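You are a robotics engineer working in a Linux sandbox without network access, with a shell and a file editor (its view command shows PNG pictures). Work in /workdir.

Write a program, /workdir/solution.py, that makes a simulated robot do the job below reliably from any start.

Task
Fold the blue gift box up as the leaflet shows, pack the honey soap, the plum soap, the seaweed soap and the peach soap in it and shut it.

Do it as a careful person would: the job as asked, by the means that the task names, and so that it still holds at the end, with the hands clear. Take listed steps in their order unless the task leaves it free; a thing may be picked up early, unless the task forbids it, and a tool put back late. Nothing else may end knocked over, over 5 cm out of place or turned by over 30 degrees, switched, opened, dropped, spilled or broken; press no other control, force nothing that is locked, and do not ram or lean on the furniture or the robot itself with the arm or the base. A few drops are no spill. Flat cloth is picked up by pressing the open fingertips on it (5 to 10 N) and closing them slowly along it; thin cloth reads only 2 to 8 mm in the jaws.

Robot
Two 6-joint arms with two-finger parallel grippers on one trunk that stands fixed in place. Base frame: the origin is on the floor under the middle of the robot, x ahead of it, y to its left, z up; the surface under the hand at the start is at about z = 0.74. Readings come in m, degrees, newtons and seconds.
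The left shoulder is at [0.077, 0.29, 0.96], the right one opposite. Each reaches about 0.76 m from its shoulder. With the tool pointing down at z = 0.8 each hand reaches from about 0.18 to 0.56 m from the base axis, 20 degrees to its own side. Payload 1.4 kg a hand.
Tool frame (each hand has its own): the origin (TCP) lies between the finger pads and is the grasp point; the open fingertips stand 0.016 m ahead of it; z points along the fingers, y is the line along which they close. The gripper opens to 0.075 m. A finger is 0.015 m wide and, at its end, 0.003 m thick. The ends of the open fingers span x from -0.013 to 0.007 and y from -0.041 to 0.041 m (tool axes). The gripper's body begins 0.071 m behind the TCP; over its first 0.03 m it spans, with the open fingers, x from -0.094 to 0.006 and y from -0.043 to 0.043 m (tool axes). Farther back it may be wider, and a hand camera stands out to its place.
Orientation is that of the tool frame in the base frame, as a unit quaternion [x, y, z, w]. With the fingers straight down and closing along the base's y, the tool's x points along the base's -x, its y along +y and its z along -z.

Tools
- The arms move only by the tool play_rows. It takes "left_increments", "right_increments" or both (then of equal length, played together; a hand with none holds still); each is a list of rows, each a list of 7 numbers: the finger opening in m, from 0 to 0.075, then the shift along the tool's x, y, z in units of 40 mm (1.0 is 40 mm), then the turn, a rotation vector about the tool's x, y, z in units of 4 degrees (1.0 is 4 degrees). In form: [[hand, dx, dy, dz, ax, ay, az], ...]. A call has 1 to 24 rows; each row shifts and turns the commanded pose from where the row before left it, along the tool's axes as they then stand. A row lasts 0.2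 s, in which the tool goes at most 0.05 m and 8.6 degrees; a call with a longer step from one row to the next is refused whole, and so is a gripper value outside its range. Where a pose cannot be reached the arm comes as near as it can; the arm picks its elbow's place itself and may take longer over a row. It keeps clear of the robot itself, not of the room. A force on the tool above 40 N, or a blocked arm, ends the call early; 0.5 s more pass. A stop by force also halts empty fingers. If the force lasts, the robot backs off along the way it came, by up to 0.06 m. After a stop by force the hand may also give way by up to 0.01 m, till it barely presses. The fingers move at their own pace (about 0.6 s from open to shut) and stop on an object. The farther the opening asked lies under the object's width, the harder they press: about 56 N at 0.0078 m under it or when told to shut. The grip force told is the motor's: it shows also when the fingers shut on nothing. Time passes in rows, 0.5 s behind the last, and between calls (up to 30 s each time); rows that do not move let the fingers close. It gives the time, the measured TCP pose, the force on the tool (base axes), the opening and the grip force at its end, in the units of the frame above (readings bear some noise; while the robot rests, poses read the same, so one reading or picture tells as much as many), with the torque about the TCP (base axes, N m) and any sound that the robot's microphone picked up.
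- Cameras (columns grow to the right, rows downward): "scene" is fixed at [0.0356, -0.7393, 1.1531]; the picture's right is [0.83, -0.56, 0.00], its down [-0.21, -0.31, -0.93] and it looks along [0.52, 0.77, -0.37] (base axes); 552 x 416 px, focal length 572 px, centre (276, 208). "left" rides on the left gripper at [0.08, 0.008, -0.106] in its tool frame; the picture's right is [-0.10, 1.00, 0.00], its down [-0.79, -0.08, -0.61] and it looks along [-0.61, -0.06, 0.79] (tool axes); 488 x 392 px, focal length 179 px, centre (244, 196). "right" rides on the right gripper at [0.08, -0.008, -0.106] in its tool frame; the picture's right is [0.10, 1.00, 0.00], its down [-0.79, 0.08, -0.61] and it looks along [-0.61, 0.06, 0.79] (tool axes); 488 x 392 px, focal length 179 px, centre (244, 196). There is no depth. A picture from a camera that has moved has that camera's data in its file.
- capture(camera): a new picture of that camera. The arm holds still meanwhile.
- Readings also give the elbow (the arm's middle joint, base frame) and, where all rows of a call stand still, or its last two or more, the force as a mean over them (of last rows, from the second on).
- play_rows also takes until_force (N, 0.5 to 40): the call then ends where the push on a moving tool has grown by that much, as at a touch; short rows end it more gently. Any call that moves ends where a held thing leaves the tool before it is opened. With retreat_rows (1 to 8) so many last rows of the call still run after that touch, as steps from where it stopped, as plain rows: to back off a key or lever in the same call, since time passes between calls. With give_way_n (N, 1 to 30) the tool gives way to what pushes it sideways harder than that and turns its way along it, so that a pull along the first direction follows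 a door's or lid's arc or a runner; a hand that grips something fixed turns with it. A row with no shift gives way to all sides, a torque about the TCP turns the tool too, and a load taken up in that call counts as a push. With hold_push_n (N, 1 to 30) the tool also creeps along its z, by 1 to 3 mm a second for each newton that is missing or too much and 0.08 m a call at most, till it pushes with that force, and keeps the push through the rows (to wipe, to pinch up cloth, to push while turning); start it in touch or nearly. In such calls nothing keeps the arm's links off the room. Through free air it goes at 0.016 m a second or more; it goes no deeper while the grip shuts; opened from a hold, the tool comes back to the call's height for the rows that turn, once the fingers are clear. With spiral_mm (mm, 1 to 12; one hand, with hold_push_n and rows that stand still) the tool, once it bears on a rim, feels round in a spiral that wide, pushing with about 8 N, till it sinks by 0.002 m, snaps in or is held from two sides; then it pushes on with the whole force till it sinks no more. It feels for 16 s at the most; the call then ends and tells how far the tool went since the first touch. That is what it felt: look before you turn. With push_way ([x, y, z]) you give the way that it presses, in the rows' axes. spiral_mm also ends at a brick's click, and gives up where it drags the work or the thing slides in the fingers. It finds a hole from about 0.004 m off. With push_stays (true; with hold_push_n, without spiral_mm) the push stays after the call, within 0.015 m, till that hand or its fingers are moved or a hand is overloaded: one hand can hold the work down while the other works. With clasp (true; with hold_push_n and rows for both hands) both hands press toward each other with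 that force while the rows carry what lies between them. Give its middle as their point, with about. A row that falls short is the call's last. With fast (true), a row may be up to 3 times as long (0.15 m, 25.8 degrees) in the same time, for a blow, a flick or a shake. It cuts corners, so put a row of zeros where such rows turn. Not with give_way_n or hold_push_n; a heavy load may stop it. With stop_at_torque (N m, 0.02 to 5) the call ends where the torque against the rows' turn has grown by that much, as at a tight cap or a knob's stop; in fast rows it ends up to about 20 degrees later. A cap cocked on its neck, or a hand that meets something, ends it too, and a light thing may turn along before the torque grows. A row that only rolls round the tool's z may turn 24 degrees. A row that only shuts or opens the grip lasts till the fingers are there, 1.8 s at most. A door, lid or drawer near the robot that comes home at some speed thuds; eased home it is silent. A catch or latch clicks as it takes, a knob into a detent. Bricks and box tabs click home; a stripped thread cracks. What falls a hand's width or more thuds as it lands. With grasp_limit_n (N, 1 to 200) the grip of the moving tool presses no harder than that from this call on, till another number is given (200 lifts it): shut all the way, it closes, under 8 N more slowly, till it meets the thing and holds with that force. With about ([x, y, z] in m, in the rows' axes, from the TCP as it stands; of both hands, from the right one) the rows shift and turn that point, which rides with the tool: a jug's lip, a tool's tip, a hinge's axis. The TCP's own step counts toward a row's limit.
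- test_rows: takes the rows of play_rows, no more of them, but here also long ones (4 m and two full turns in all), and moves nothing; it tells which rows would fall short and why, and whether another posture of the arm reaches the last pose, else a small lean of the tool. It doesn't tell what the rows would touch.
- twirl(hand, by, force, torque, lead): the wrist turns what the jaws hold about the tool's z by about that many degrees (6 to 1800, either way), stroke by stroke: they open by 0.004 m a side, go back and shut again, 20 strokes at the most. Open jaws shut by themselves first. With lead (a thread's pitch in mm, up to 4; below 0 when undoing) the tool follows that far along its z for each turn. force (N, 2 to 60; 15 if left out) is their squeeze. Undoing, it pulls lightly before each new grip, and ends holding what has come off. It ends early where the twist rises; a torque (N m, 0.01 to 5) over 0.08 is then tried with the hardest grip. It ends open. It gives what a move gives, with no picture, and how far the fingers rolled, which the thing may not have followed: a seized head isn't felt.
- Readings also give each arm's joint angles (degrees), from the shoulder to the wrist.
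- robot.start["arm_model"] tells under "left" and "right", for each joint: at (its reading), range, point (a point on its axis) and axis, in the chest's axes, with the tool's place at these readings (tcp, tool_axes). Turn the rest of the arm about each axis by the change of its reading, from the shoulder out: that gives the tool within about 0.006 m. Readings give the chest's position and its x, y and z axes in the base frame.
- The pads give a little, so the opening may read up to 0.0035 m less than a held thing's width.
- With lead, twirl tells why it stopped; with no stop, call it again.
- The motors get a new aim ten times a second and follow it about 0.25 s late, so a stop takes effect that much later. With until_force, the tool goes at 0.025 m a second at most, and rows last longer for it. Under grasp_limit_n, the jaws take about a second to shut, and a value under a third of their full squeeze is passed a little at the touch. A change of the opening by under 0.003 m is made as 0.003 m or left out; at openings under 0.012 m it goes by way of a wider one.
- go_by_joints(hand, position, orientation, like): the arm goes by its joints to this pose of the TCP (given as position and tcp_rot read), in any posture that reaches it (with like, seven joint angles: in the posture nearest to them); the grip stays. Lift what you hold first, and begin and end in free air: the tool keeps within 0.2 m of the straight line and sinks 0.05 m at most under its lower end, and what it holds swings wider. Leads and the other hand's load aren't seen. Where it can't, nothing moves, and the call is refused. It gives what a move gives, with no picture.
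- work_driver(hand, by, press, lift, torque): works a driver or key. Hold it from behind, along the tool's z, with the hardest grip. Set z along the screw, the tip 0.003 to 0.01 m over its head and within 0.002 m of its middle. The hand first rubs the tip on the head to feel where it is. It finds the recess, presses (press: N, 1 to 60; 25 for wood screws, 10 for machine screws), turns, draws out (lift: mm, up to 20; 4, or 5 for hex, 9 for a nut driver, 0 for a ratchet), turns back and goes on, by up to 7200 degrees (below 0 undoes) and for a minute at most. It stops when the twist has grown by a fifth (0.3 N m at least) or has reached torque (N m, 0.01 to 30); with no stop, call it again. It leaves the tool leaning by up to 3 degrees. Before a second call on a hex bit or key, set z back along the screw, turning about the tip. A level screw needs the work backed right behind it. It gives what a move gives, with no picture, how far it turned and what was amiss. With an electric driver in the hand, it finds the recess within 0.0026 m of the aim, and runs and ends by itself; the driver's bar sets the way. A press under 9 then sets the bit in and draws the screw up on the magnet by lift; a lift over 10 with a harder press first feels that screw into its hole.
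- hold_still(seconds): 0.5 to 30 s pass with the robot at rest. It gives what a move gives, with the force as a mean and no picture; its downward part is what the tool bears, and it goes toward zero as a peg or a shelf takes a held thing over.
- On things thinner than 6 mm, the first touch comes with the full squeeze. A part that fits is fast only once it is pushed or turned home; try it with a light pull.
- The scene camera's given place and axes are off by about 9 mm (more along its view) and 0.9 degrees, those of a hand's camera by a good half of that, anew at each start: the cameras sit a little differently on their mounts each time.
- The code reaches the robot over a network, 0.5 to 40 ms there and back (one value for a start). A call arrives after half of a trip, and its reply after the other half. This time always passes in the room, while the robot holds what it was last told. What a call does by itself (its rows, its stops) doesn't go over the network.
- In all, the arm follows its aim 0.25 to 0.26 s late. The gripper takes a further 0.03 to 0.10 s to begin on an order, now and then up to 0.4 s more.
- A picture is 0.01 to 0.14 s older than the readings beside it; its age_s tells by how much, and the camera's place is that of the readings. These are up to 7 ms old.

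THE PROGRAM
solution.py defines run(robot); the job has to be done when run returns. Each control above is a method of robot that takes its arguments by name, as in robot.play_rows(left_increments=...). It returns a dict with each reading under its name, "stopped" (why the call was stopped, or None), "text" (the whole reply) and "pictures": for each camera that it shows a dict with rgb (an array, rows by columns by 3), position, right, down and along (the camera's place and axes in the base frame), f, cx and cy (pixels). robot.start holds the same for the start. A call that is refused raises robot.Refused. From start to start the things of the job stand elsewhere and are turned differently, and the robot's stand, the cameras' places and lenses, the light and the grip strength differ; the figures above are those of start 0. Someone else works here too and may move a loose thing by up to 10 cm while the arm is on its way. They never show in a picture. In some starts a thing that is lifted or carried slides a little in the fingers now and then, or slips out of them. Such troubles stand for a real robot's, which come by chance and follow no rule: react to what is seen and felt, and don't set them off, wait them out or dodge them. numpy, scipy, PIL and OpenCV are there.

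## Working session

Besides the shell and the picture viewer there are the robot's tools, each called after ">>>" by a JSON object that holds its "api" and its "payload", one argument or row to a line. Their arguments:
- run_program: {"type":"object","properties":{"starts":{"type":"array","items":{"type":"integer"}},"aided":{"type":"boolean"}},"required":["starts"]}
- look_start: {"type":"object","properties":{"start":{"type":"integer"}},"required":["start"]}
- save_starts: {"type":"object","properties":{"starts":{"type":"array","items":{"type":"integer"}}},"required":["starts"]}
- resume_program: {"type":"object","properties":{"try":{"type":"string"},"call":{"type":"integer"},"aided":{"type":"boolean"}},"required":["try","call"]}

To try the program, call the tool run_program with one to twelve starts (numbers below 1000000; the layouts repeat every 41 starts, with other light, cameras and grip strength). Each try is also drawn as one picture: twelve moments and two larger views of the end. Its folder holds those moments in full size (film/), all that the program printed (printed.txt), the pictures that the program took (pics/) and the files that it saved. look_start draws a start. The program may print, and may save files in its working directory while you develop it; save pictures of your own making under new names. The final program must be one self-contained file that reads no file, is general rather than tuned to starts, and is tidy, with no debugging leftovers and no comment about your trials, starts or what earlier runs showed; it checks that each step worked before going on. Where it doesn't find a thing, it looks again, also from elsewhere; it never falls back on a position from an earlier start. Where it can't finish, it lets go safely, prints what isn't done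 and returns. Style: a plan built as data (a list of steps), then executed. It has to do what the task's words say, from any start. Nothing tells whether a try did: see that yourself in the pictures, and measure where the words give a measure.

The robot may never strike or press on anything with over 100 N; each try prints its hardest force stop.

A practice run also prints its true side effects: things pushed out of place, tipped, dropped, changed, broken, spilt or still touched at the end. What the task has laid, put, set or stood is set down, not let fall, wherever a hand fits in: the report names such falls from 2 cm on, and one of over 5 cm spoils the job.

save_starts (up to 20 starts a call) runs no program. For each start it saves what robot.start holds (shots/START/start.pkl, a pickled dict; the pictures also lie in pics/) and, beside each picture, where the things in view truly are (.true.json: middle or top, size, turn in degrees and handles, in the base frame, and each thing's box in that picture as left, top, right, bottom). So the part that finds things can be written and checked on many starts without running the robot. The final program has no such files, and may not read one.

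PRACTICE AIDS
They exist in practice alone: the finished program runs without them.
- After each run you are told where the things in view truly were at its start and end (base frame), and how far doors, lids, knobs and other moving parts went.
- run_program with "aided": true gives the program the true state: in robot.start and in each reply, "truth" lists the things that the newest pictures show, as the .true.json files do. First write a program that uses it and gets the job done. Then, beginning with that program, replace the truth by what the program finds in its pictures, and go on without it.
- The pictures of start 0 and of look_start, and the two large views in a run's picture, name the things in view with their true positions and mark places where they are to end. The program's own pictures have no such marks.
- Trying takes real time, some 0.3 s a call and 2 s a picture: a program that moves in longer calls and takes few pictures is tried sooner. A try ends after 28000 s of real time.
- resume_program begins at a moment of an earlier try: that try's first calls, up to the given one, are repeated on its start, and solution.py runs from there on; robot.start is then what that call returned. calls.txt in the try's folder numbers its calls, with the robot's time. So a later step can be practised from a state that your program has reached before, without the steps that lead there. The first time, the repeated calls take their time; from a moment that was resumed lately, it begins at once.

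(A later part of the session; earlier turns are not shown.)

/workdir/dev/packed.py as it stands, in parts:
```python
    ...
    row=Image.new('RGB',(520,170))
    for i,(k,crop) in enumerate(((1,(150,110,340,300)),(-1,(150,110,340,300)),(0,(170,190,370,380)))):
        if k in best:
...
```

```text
truly, parts that move: blue gift box front wall turns from 90 (shut) to 0 (open) degrees: 0 at the start, 0 to 165.4 on the way, 89.4 at the end; blue gift box left front ear turns from 90 (shut) to 0 (open) degrees: -0 at the start, -77.9 to 172 on the way, 89.5 at the end; blue gift box right outer wall turns from 90 (shut) to 0 (open) degrees: 0 at the start, 0 to 90.5 on the way, 89.6 at the end; blue gift box right wall top turns from 90 (shut) to 0 (open) degrees: -0 at the start, -0.3 to 87.9 on the way, 86.8 at the end; blue gift box right back ear turns from 90 (shut) to 0 (open) degrees: 0 at the start, -3.7 to 172 on the way, 89.5 at the end; blue gift box right inner wall turns from 90 (shut) to 0 (open) degrees: -0 at the start, -0 to 128 on the way, 92.5 at the end; blue gift box left outer wall turns from 90 (shut) to 0 (open) degrees: 0 at the start, 0 to 90.6 on the way, 89.6 at the end; blue gift box right front ear turns from 90 (shut) to 0 (open) degrees: -0 at the start, -77.9 to 172 on the way, 89.5 at the end
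The box is folded, packed and shut.

start 7280: the program ran to its end; ended at 771 s after 516 calls; force stops 1, the hardest at 40 N; side effects: none; picture: runs/126_start7280/film.png
truly, at the start (base frame, m): blue gift box middle [0.444, -0.01, 0.75], turned -90.0 degrees; honey soap middle [0.576, 0.369, 0.758], turned -109.0 degrees; blue gift box inside top [0.448, -0.01, 0.751], turned -90.0 degrees; plum soap middle [0.37, -0.324, 0.758], turned -51.0 degrees; seaweed soap middle [0.493, 0.327, 0.758], turned 129.0 degrees; peach soap middle [0.5, -0.272, 0.758], turned 41.0 degrees; blue gift box right front ear middle [0.36, -0.128, 0.75], turned to -0.0 degrees (shut 90.0, open 0.0); blue gift box front wall middle [0.358, -0.01, 0.75], turned to 0.0 degrees (shut 90.0, open 0.0); blue gift box right outer wall middle [0.444, -0.136, 0.75], turned to 0.0 degrees (shut 90.0, open 0.0); blue gift box right wall top middle [0.444, -0.168, 0.75], turned to -0.0 degrees (shut 90.0, open 0.0); blue gift box right inner wall middle [0.444, -0.2, 0.75], turned to -0.0 degrees (shut 90.0, open 0.0); blue gift box left front ear middle [0.36, 0.108, 0.75], turned to -0.0 degrees (shut 90.0, open 0.0); blue gift box right back ear middle [0.528, -0.128, 0.75], turned to 0.0 degrees (shut 90.0, open 0.0); blue gift box left outer wall middle [0.444, 0.116, 0.75], turned to 0.0 degrees (shut 90.0, open 0.0); blue gift box back wall middle [0.53, -0.01, 0.75], turned to -0.0 degrees (shut 90.0, open 0.0); gift box work board middle [0.528, -0.01, 0.744], turned -90.0 degrees
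truly, at the end (base frame, m): blue gift box left wall top middle [0.394, 0.108, 0.81], turned to 86.1 degrees (shut 90.0, open 0.0); blue gift box right wall top middle [0.386, -0.08, 0.81], turned to 90.2 degrees (shut 90.0, open 0.0); blue gift box left outer wall middle [0.394, 0.11, 0.78], turned to 89.6 degrees (shut 90.0, open 0.0); blue gift box left lid wing middle [0.393, 0.102, 0.785], turned to 89.0 degrees (shut 90.0, open 0.0); blue gift box left inner wall middle [0.393, 0.105, 0.781], turned to 93.2 degrees (shut 90.0, open 0.0); blue gift box right outer wall middle [0.385, -0.082, 0.78], turned to 89.6 degrees (shut 90.0, open 0.0); blue gift box right lid wing middle [0.386, -0.074, 0.785], turned to 89.0 degrees (shut 90.0, open 0.0); blue gift box right inner wall middle [0.386, -0.077, 0.781], turned to 89.1 degrees (shut 90.0, open 0.0); blue gift box lid middle [0.39, 0.014, 0.808], turned to 91.5 degrees (shut 90.0, open 0.0); blue gift box tuck flap middle [0.335, 0.016, 0.779], turned to 88.0 degrees (shut 90.0, open 0.0); blue gift box front wall middle [0.333, 0.016, 0.78], turned to 89.4 degrees (shut 90.0, open 0.0); gift box work board middle [0.528, -0.01, 0.744], turned -90.0 degrees
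truly, parts that move: blue gift box right front ear turns from 90 (shut) to 0 (open) degrees: -0 at the start, -77.8 to 172 on the way, 89.5 at the end; blue gift box front wall turns from 90 (shut) to 0 (open) degrees: 0 at the start, 0 to 165.2 on the way, 89.4 at the end; blue gift box right outer wall turns from 90 (shut) to 0 (open) degrees: 0 at the start, 0 to 90.5 on the way, 89.6 at the end; blue gift box right wall top turns from 90 (shut) to 0 (open) degrees: -0 at the start, -0.2 to 91.3 on the way, 90.2 at the end; blue gift box right inner wall turns from 90 (shut) to 0 (open) degrees: -0 at the start, -0 to 129.6 on the way, 89.1 at the end; blue gift box left front ear turns from 90 (shut) to 0 (open) degrees: -0 at the start, -77.8 to 172 on the way, 89.5 at the end; blue gift box right back ear turns from 90 (shut) to 0 (open) degrees: 0 at the start, -1.7 to 172 on the way, 89.5 at the end; blue gift box left outer wall turns from 90 (shut) to 0 (open) degrees: 0 at the start, 0 to 90.5 on the way, 89.6 at the end
The box is folded, packed and shut.

start 7323: the program ran to its end; ended at 797 s after 509 calls; force stops 0; side effects: none; picture: runs/126_start7323/film.png
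truly, at the start (base frame, m): blue gift box middle [0.444, 0.04, 0.75], turned -90.0 degrees; honey soap middle [0.339, 0.242, 0.758], turned -137.0 degrees; blue gift box inside top [0.448, 0.04, 0.751], turned -90.0 degrees; plum soap middle [0.568, -0.158, 0.758], turned -172.0 degrees; seaweed soap middle [0.373, 0.357, 0.758], turned 150.0 degrees; peach soap middle [0.441, -0.277, 0.758], turned 59.0 degrees; blue gift box left front ear middle [0.36, 0.158, 0.75], turned to -0.0 degrees (shut 90.0, open 0.0); blue gift box left inner wall middle [0.444, 0.23, 0.75], turned to -0.0 degrees (shut 90.0, open 0.0); blue gift box left wall top middle [0.444, 0.198, 0.75], turned to -0.0 degrees (shut 90.0, open 0.0); blue gift box left outer wall middle [0.444, 0.166, 0.75], turned to 0.0 degrees (shut 90.0, open 0.0); blue gift box right front ear middle [0.36, -0.078, 0.75], turned to -0.0 degrees (shut 90.0, open 0.0); blue gift box left back ear middle [0.528, 0.158, 0.75], turned to 0.0 degrees (shut 90.0, open 0.0); blue gift box front wall middle [0.358, 0.04, 0.75], turned to 0.0 degrees (shut 90.0, open 0.0); blue gift box right outer wall middle [0.444, -0.086, 0.75], turned to 0.0 degrees (shut 90.0, open 0.0); blue gift box right wall top middle [0.444, -0.118, 0.75], turned to -0.0 degrees (shut 90.0, open 0.0); blue gift box right inner wall middle [0.444, -0.15, 0.75], turned to -0.0 degrees (shut 90.0, open 0.0)
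truly, at the end (base frame, m): blue gift box left wall top middle [0.413, 0.095, 0.81], turned to 94.9 degrees (shut 90.0, open 0.0); blue gift box right wall top middle [0.4, -0.092, 0.81], turned to 88.7 degrees (shut 90.0, open 0.0); blue gift box left outer wall middle [0.413, 0.098, 0.78], turned to 89.6 degrees (shut 90.0, open 0.0); blue gift box left lid wing middle [0.413, 0.09, 0.785], turned to 89.0 degrees (shut 90.0, open 0.0); blue gift box left inner wall middle [0.413, 0.093, 0.78], turned to 84.4 degrees (shut 90.0, open 0.0); blue gift box right outer wall middle [0.4, -0.094, 0.78], turned to 89.6 degrees (shut 90.0, open 0.0); blue gift box right lid wing middle [0.4, -0.086, 0.785], turned to 89.0 degrees (shut 90.0, open 0.0); blue gift box right inner wall middle [0.4, -0.089, 0.781], turned to 90.6 degrees (shut 90.0, open 0.0); blue gift box lid middle [0.407, 0.002, 0.808], turned to 91.5 degrees (shut 90.0, open 0.0); gift box work board middle [0.528, 0.04, 0.744], turned -90.0 degrees; blue gift box tuck flap middle [0.353, 0.006, 0.779], turned to 88.0 degrees (shut 90.0, open 0.0); blue gift box front wall middle [0.351, 0.006, 0.78], turned to 89.4 degrees (shut 90.0, open 0.0)
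truly, parts that move: blue gift box left front ear turns from 90 (shut) to 0 (open) degrees: -0 at the start, -78.1 to 172 on the way, 89.5 at the end; blue gift box left inner wall turns from 90 (shut) to 0 (open) degrees: -0 at the start, -0 to 136.6 on the way, 84.4 at the end; blue gift box left wall top turns from 90 (shut) to 0 (open) degrees: -0 at the start, -0.3 to 96.4 on the way, 94.9 at the end; blue gift box left outer wall turns from 90 (shut) to 0 (open) degrees: 0 at the start, 0 to 90.5 on the way, 89.6 at the end; blue gift box right front ear turns from 90 (shut) to 0 (open) degrees: -0 at the start, -78.1 to 172 on the way, 89.5 at the end; blue gift box left back ear turns from 90 (shut) to 0 (open) degrees: 0 at the start, -1.5 to 172 on the way, 89.5 at the end; blue gift box front wall turns from 90 (shut) to 0 (open) degrees: 0 at the start, 0 to 165.5 on the way, 89.4 at the end; blue gift box right outer wall turns from 90 (shut) to 0 (open) degrees: 0 at the start, 0 to 90.4 on the way, 89.6 at the end
The box is folded, packed and shut.

start 7365: the program ran to its end; ended at 860 s after 582 calls; force stops 0; side effects: none; picture: runs/126_start7365/film.png
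truly, at the start (base frame, m): blue gift box middle [0.431, 0.089, 0.75], turned 23.0 degrees; honey soap middle [0.263, 0.414, 0.758], turned 29.0 degrees; blue gift box inside top [0.43, 0.092, 0.751], turned 23.0 degrees; plum soap middle [0.389, -0.136, 0.758], turned -3.0 degrees; seaweed soap middle [0.496, 0.379, 0.758], turned 172.0 degrees; peach soap middle [0.521, -0.188, 0.758], turned -149.0 degrees; blue gift box left front ear middle [0.356, -0.035, 0.75], turned to -0.0 degrees (shut 90.0, open 0.0); blue gift box left wall top middle [0.286, 0.026, 0.75], turned to -0.0 degrees (shut 90.0, open 0.0); blue gift box left inner wall middle [0.256, 0.014, 0.75], turned to -0.0 degrees (shut 90.0, open 0.0); blue gift box left outer wall middle [0.315, 0.039, 0.75], turned to 0.0 degrees (shut 90.0, open 0.0); blue gift box front wall middle [0.465, 0.01, 0.75], turned to 0.0 degrees (shut 90.0, open 0.0); blue gift box tuck flap middle [0.332, 0.321, 0.75], turned to 0.0 degrees (shut 90.0, open 0.0); blue gift box left lid wing middle [0.262, 0.204, 0.75], turned to 0.0 degrees (shut 90.0, open 0.0); blue gift box lid middle [0.364, 0.246, 0.75], turned to 0.0 degrees (shut 90.0, open 0.0); blue gift box left back ear middle [0.289, 0.12, 0.75], turned to 0.0 degrees (shut 90.0, open 0.0); gift box work board middle [0.431, 0.111, 0.744], turned -90.0 degrees
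truly, at the end (base frame, m): blue gift box left wall top middle [0.391, 0.091, 0.81], turned to 86.6 degrees (shut 90.0, open 0.0); blue gift box right wall top middle [0.384, -0.096, 0.81], turned to 88.7 degrees (shut 90.0, open 0.0); blue gift box left outer wall middle [0.391, 0.093, 0.78], turned to 89.6 degrees (shut 90.0, open 0.0); blue gift box right outer wall middle [0.384, -0.099, 0.78], turned to 89.6 degrees (shut 90.0, open 0.0); blue gift box left lid wing middle [0.39, 0.085, 0.785], turned to 89.1 degrees (shut 90.0, open 0.0); blue gift box right lid wing middle [0.384, -0.09, 0.785], turned to 89.0 degrees (shut 90.0, open 0.0); blue gift box left inner wall middle [0.39, 0.088, 0.781], turned to 92.7 degrees (shut 90.0, open 0.0); blue gift box right inner wall middle [0.384, -0.093, 0.781], turned to 90.7 degrees (shut 90.0, open 0.0); gift box work board middle [0.431, 0.111, 0.744], turned -90.0 degrees; blue gift box lid middle [0.388, -0.003, 0.808], turned to 91.5 degrees (shut 90.0, open 0.0); blue gift box tuck flap middle [0.333, -0.001, 0.779], turned to 88.0 degrees (shut 90.0, open 0.0); blue gift box front wall middle [0.331, -0.001, 0.78], turned to 89.3 degrees (shut 90.0, open 0.0); gift box leaflet middle [0.771, 0.13, 0.873], turned -89.0 degrees
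truly, parts that move: blue gift box left front ear turns from 90 (shut) to 0 (open) degrees: -0 at the start, -77.9 to 172 on the way, 89.5 at the end; blue gift box left wall top turns from 90 (shut) to 0 (open) degrees: -0 at the start, -0.4 to 87.6 on the way, 86.6 at the end; blue gift box left inner wall turns from 90 (shut) to 0 (open) degrees: -0 at the start, -0 to 137.8 on the way, 92.7 at the end; blue gift box left outer wall turns from 90 (shut) to 0 (open) degrees: 0 at the start, 0 to 90.5 on the way, 89.6 at the end; blue gift box front wall turns from 90 (shut) to 0 (open) degrees: 0 at the start, 0 to 165.4 on the way, 89.3 at the end; blue gift box tuck flap turns from 90 (shut) to 0 (open) degrees: 0 at the start, -1 to 118.8 on the way, 88 at the end; blue gift box left lid wing turns from 90 (shut) to 0 (open) degrees: 0 at the start, 0 to 172 on the way, 89.1 at the end; blue gift box lid turns from 90 (shut) to 0 (open) degrees: 0 at the start, -17.9 to 91.5 on the way, 91.5 at the end
The box is folded, packed and shut.

start 7407: the program ran to its end; ended at 774 s after 517 calls; force stops 2, the hardest at 40 N; side effects: none; picture: runs/126_start7407/film.png
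truly, at the start (base frame, m): blue gift box middle [0.316, 0.03, 0.75], turned -104.0 degrees; honey soap middle [0.376, 0.336, 0.758], turned 139.0 degrees; blue gift box inside top [0.32, 0.029, 0.751], turned -104.0 degrees; plum soap middle [0.442, -0.32, 0.758], turned 119.0 degrees; seaweed soap middle [0.453, 0.296, 0.758], turned 78.0 degrees; peach soap middle [0.344, -0.306, 0.758], turned -77.0 degrees; blue gift box left outer wall middle [0.346, 0.152, 0.75], turned to 0.0 degrees (shut 90.0, open 0.0); blue gift box left front ear middle [0.263, 0.165, 0.75], turned to -0.0 degrees (shut 90.0, open 0.0); blue gift box left wall top middle [0.354, 0.184, 0.75], turned to -0.0 degrees (shut 90.0, open 0.0); blue gift box left inner wall middle [0.362, 0.214, 0.75], turned to -0.0 degrees (shut 90.0, open 0.0); blue gift box right wall top middle [0.278, -0.124, 0.75], turned to -0.0 degrees (shut 90.0, open 0.0); blue gift box right outer wall middle [0.286, -0.092, 0.75], turned to 0.0 degrees (shut 90.0, open 0.0); blue gift box right inner wall middle [0.27, -0.154, 0.75], turned to -0.0 degrees (shut 90.0, open 0.0); blue gift box front wall middle [0.233, 0.051, 0.75], turned to 0.0 degrees (shut 90.0, open 0.0); blue gift box right back ear middle [0.369, -0.105, 0.75], turned to 0.0 degrees (shut 90.0, open 0.0); blue gift box left back ear middle [0.426, 0.124, 0.75], turned to 0.0 degrees (shut 90.0, open 0.0)
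truly, at the end (base frame, m): blue gift box left wall top middle [0.402, 0.094, 0.81], turned to 86.3 degrees (shut 90.0, open 0.0); blue gift box right wall top middle [0.392, -0.094, 0.81], turned to 90.3 degrees (shut 90.0, open 0.0); blue gift box left outer wall middle [0.402, 0.096, 0.78], turned to 89.6 degrees (shut 90.0, open 0.0); blue gift box left lid wing middle [0.401, 0.088, 0.785], turned to 89.5 degrees (shut 90.0, open 0.0); blue gift box left inner wall middle [0.402, 0.091, 0.781], turned to 93.0 degrees (shut 90.0, open 0.0); blue gift box right outer wall middle [0.391, -0.096, 0.78], turned to 89.6 degrees (shut 90.0, open 0.0); blue gift box right lid wing middle [0.391, -0.087, 0.785], turned to 89.8 degrees (shut 90.0, open 0.0); blue gift box right inner wall middle [0.392, -0.091, 0.78], turned to 89.0 degrees (shut 90.0, open 0.0); blue gift box lid middle [0.397, 0.0, 0.808], turned to 91.0 degrees (shut 90.0, open 0.0); gift box work board middle [0.378, 0.04, 0.744], turned -90.0 degrees; blue gift box tuck flap middle [0.342, 0.003, 0.779], turned to 88.6 degrees (shut 90.0, open 0.0); blue gift box front wall middle [0.34, 0.003, 0.78], turned to 89.2 degrees (shut 90.0, open 0.0); gift box leaflet middle [0.727, 0.011, 0.873], turned -87.0 degrees
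truly, parts that move: blue gift box left outer wall turns from 90 (shut) to 0 (open) degrees: 0 at the start, 0 to 90.4 on the way, 89.6 at the end; blue gift box left front ear turns from 90 (shut) to 0 (open) degrees: -0 at the start, -77.5 to 172 on the way, 89.5 at the end; blue gift box left wall top turns from 90 (shut) to 0 (open) degrees: -0 at the start, -0.4 to 87.5 on the way, 86.3 at the end; blue gift box left inner wall turns from 90 (shut) to 0 (open) degrees: -0 at the start, -0 to 127.8 on the way, 93 at the end; blue gift box right wall top turns from 90 (shut) to 0 (open) degrees: -0 at the start, -0.5 to 91.4 on the way, 90.3 at the end; blue gift box right outer wall turns from 90 (shut) to 0 (open) degrees: 0 at the start, 0 to 90.4 on the way, 89.6 at the end; blue gift box right inner wall turns from 90 (shut) to 0 (open) degrees: -0 at the start, -0 to 119.9 on the way, 89 at the end; blue gift box front wall turns from 90 (shut) to 0 (open) degrees: 0 at the start, 0 to 165.3 on the way, 89.2 at the end
The box is folded, packed and shut.

start 7449: the program ran to its end; ended at 788 s after 526 calls; force stops 0; side effects: none; picture: runs/126_start7449/film.png
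truly, at the start (base frame, m): blue gift box middle [0.344, 0.04, 0.75], turned -90.0 degrees; honey soap middle [0.511, 0.356, 0.758], turned -94.0 degrees; blue gift box inside top [0.348, 0.04, 0.751], turned -90.0 degrees; plum soap middle [0.294, -0.335, 0.758], turned 137.0 degrees; seaweed soap middle [0.451, 0.238, 0.758], turned 80.0 degrees; peach soap middle [0.479, -0.212, 0.758], turned 59.0 degrees; blue gift box left front ear middle [0.26, 0.158, 0.75], turned to -0.0 degrees (shut 90.0, open 0.0); blue gift box left outer wall middle [0.344, 0.166, 0.75], turned to 0.0 degrees (shut 90.0, open 0.0); blue gift box left wall top middle [0.344, 0.198, 0.75], turned to -0.0 degrees (shut 90.0, open 0.0); blue gift box right front ear middle [0.26, -0.078, 0.75], turned to -0.0 degrees (shut 90.0, open 0.0); blue gift box left inner wall middle [0.344, 0.23, 0.75], turned to -0.0 degrees (shut 90.0, open 0.0); blue gift box right outer wall middle [0.344, -0.086, 0.75], turned to 0.0 degrees (shut 90.0, open 0.0); blue gift box right wall top middle [0.344, -0.118, 0.75], turned to -0.0 degrees (shut 90.0, open 0.0); blue gift box front wall middle [0.258, 0.04, 0.75], turned to 0.0 degrees (shut 90.0, open 0.0); blue gift box right inner wall middle [0.344, -0.15, 0.75], turned to -0.0 degrees (shut 90.0, open 0.0); blue gift box left back ear middle [0.428, 0.158, 0.75], turned to 0.0 degrees (shut 90.0, open 0.0)
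truly, at the end (base frame, m): blue gift box left wall top middle [0.395, 0.092, 0.81], turned to 87.9 degrees (shut 90.0, open 0.0); blue gift box right wall top middle [0.386, -0.095, 0.81], turned to 87.2 degrees (shut 90.0, open 0.0); blue gift box left outer wall middle [0.396, 0.094, 0.78], turned to 89.6 degrees (shut 90.0, open 0.0); blue gift box left lid wing middle [0.395, 0.086, 0.785], turned to 89.3 degrees (shut 90.0, open 0.0); blue gift box left inner wall middle [0.395, 0.089, 0.781], turned to 91.4 degrees (shut 90.0, open 0.0); blue gift box right outer wall middle [0.386, -0.098, 0.78], turned to 89.6 degrees (shut 90.0, open 0.0); blue gift box right lid wing middle [0.386, -0.089, 0.785], turned to 89.5 degrees (shut 90.0, open 0.0); blue gift box right inner wall middle [0.387, -0.092, 0.781], turned to 92.1 degrees (shut 90.0, open 0.0); gift box work board middle [0.428, 0.04, 0.744], turned -90.0 degrees; blue gift box lid middle [0.391, -0.002, 0.808], turned to 91.5 degrees (shut 90.0, open 0.0); blue gift box back wall middle [0.446, -0.004, 0.78], turned to 90.7 degrees (shut 90.0, open 0.0); blue gift box tuck flap middle [0.337, 0.001, 0.779], turned to 88.0 degrees (shut 90.0, open 0.0); blue gift box front wall middle [0.335, 0.001, 0.78], turned to 89.4 degrees (shut 90.0, open 0.0); gift box leaflet middle [0.791, 0.059, 0.873], turned -90.0 degrees
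truly, parts that move: blue gift box left front ear turns from 90 (shut) to 0 (open) degrees: -0 at the start, -77.7 to 172 on the way, 89.5 at the end; blue gift box left outer wall turns from 90 (shut) to 0 (open) degrees: 0 at the start, 0 to 90.5 on the way, 89.6 at the end; blue gift box left wall top turns from 90 (shut) to 0 (open) degrees: -0 at the start, -0.2 to 89.2 on the way, 87.9 at the end; blue gift box right front ear turns from 90 (shut) to 0 (open) degrees: -0 at the start, -77.7 to 172 on the way, 89.5 at the end; blue gift box left inner wall turns from 90 (shut) to 0 (open) degrees: -0 at the start, -0 to 132.5 on the way, 91.4 at the end; blue gift box right outer wall turns from 90 (shut) to 0 (open) degrees: 0 at the start, 0 to 90.4 on the way, 89.6 at the end; blue gift box right wall top turns from 90 (shut) to 0 (open) degrees: -0 at the start, -0.4 to 88.3 on the way, 87.2 at the end; blue gift box front wall turns from 90 (shut) to 0 (open) degrees: 0 at the start, 0 to 165.3 on the way, 89.4 at the end
The box is folded, packed and shut.

start 7499: the program ran to its end; ended at 850 s after 569 calls; force stops 0; side effects: none; picture: runs/126_start7499/film.png
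truly, at the start (base frame, m): blue gift box middle [0.411, 0.054, 0.75], turned 6.0 degrees; honey soap middle [0.225, 0.357, 0.758], turned -22.0 degrees; blue gift box inside top [0.411, 0.058, 0.751], turned 6.0 degrees; plum soap middle [0.493, -0.205, 0.758], turned 55.0 degrees; seaweed soap middle [0.396, 0.416, 0.758], turned -74.0 degrees; peach soap middle [0.513, -0.126, 0.758], turned 140.0 degrees; blue gift box left front ear middle [0.302, -0.041, 0.75], turned to -0.0 degrees (shut 90.0, open 0.0); blue gift box left lid wing middle [0.285, 0.215, 0.75], turned to 0.0 degrees (shut 90.0, open 0.0); blue gift box lid middle [0.395, 0.224, 0.75], turned to 0.0 degrees (shut 90.0, open 0.0); blue gift box left wall top middle [0.253, 0.039, 0.75], turned to -0.0 degrees (shut 90.0, open 0.0); blue gift box left outer wall middle [0.286, 0.042, 0.75], turned to -0.0 degrees (shut 90.0, open 0.0); blue gift box left back ear middle [0.285, 0.127, 0.75], turned to 0.0 degrees (shut 90.0, open 0.0); blue gift box left inner wall middle [0.222, 0.036, 0.75], turned to -0.0 degrees (shut 90.0, open 0.0); blue gift box back wall middle [0.403, 0.14, 0.75], turned to -0.0 degrees (shut 90.0, open 0.0); blue gift box tuck flap middle [0.387, 0.306, 0.75], turned to 0.0 degrees (shut 90.0, open 0.0); gift box work board middle [0.428, 0.14, 0.744], turned -90.0 degrees
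truly, at the end (base frame, m): blue gift box left wall top middle [0.392, 0.098, 0.81], turned to 95.7 degrees (shut 90.0, open 0.0); blue gift box right wall top middle [0.385, -0.09, 0.81], turned to 90.1 degrees (shut 90.0, open 0.0); gift box work board middle [0.428, 0.14, 0.744], turned -90.0 degrees; blue gift box left outer wall middle [0.392, 0.1, 0.78], turned to 89.6 degrees (shut 90.0, open 0.0); blue gift box left lid wing middle [0.391, 0.092, 0.785], turned to 89.0 degrees (shut 90.0, open 0.0); blue gift box left inner wall middle [0.392, 0.095, 0.78], turned to 83.6 degrees (shut 90.0, open 0.0); blue gift box right outer wall middle [0.385, -0.092, 0.78], turned to 89.6 degrees (shut 90.0, open 0.0); blue gift box right lid wing middle [0.385, -0.084, 0.785], turned to 89.0 degrees (shut 90.0, open 0.0); blue gift box right inner wall middle [0.386, -0.087, 0.781], turned to 89.2 degrees (shut 90.0, open 0.0); blue gift box lid middle [0.389, 0.004, 0.808], turned to 91.5 degrees (shut 90.0, open 0.0); blue gift box back wall middle [0.444, 0.002, 0.78], turned to 90.7 degrees (shut 90.0, open 0.0); blue gift box tuck flap middle [0.335, 0.006, 0.779], turned to 88.0 degrees (shut 90.0, open 0.0); blue gift box front wall middle [0.332, 0.006, 0.78], turned to 89.3 degrees (shut 90.0, open 0.0); gift box leaflet middle [0.786, 0.132, 0.873], turned -85.0 degrees
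truly, parts that move: blue gift box left front ear turns from 90 (shut) to 0 (open) degrees: -0 at the start, -77.6 to 172 on the way, 89.5 at the end; blue gift box left lid wing turns from 90 (shut) to 0 (open) degrees: 0 at the start, -0.2 to 172 on the way, 89 at the end; blue gift box lid turns from 90 (shut) to 0 (open) degrees: 0 at the start, -38.5 to 91.5 on the way, 91.5 at the end; blue gift box left wall top turns from 90 (shut) to 0 (open) degrees: -0 at the start, -0.4 to 97.2 on the way, 95.7 at the end; blue gift box left outer wall turns from 90 (shut) to 0 (open) degrees: -0 at the start, -0 to 90.4 on the way, 89.6 at the end; blue gift box left back ear turns from 90 (shut) to 0 (open) degrees: 0 at the start, -2.6 to 172 on the way, 89.5 at the end; blue gift box left inner wall turns from 90 (shut) to 0 (open) degrees: -0 at the start, -0 to 133.9 on the way, 83.6 at the end; blue gift box back wall turns from 90 (shut) to 0 (open) degrees: -0 at the start, -0.1 to 138.8 on the way, 90.7 at the end
The box is folded, packed and shut.
```

```bash
cd /workdir; sed -i 's/(0,(170,190,370,380))/(0,(110,110,440,410))/' dev/packed.py; python dev/packed.py 126
```

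```text
(no output)
```

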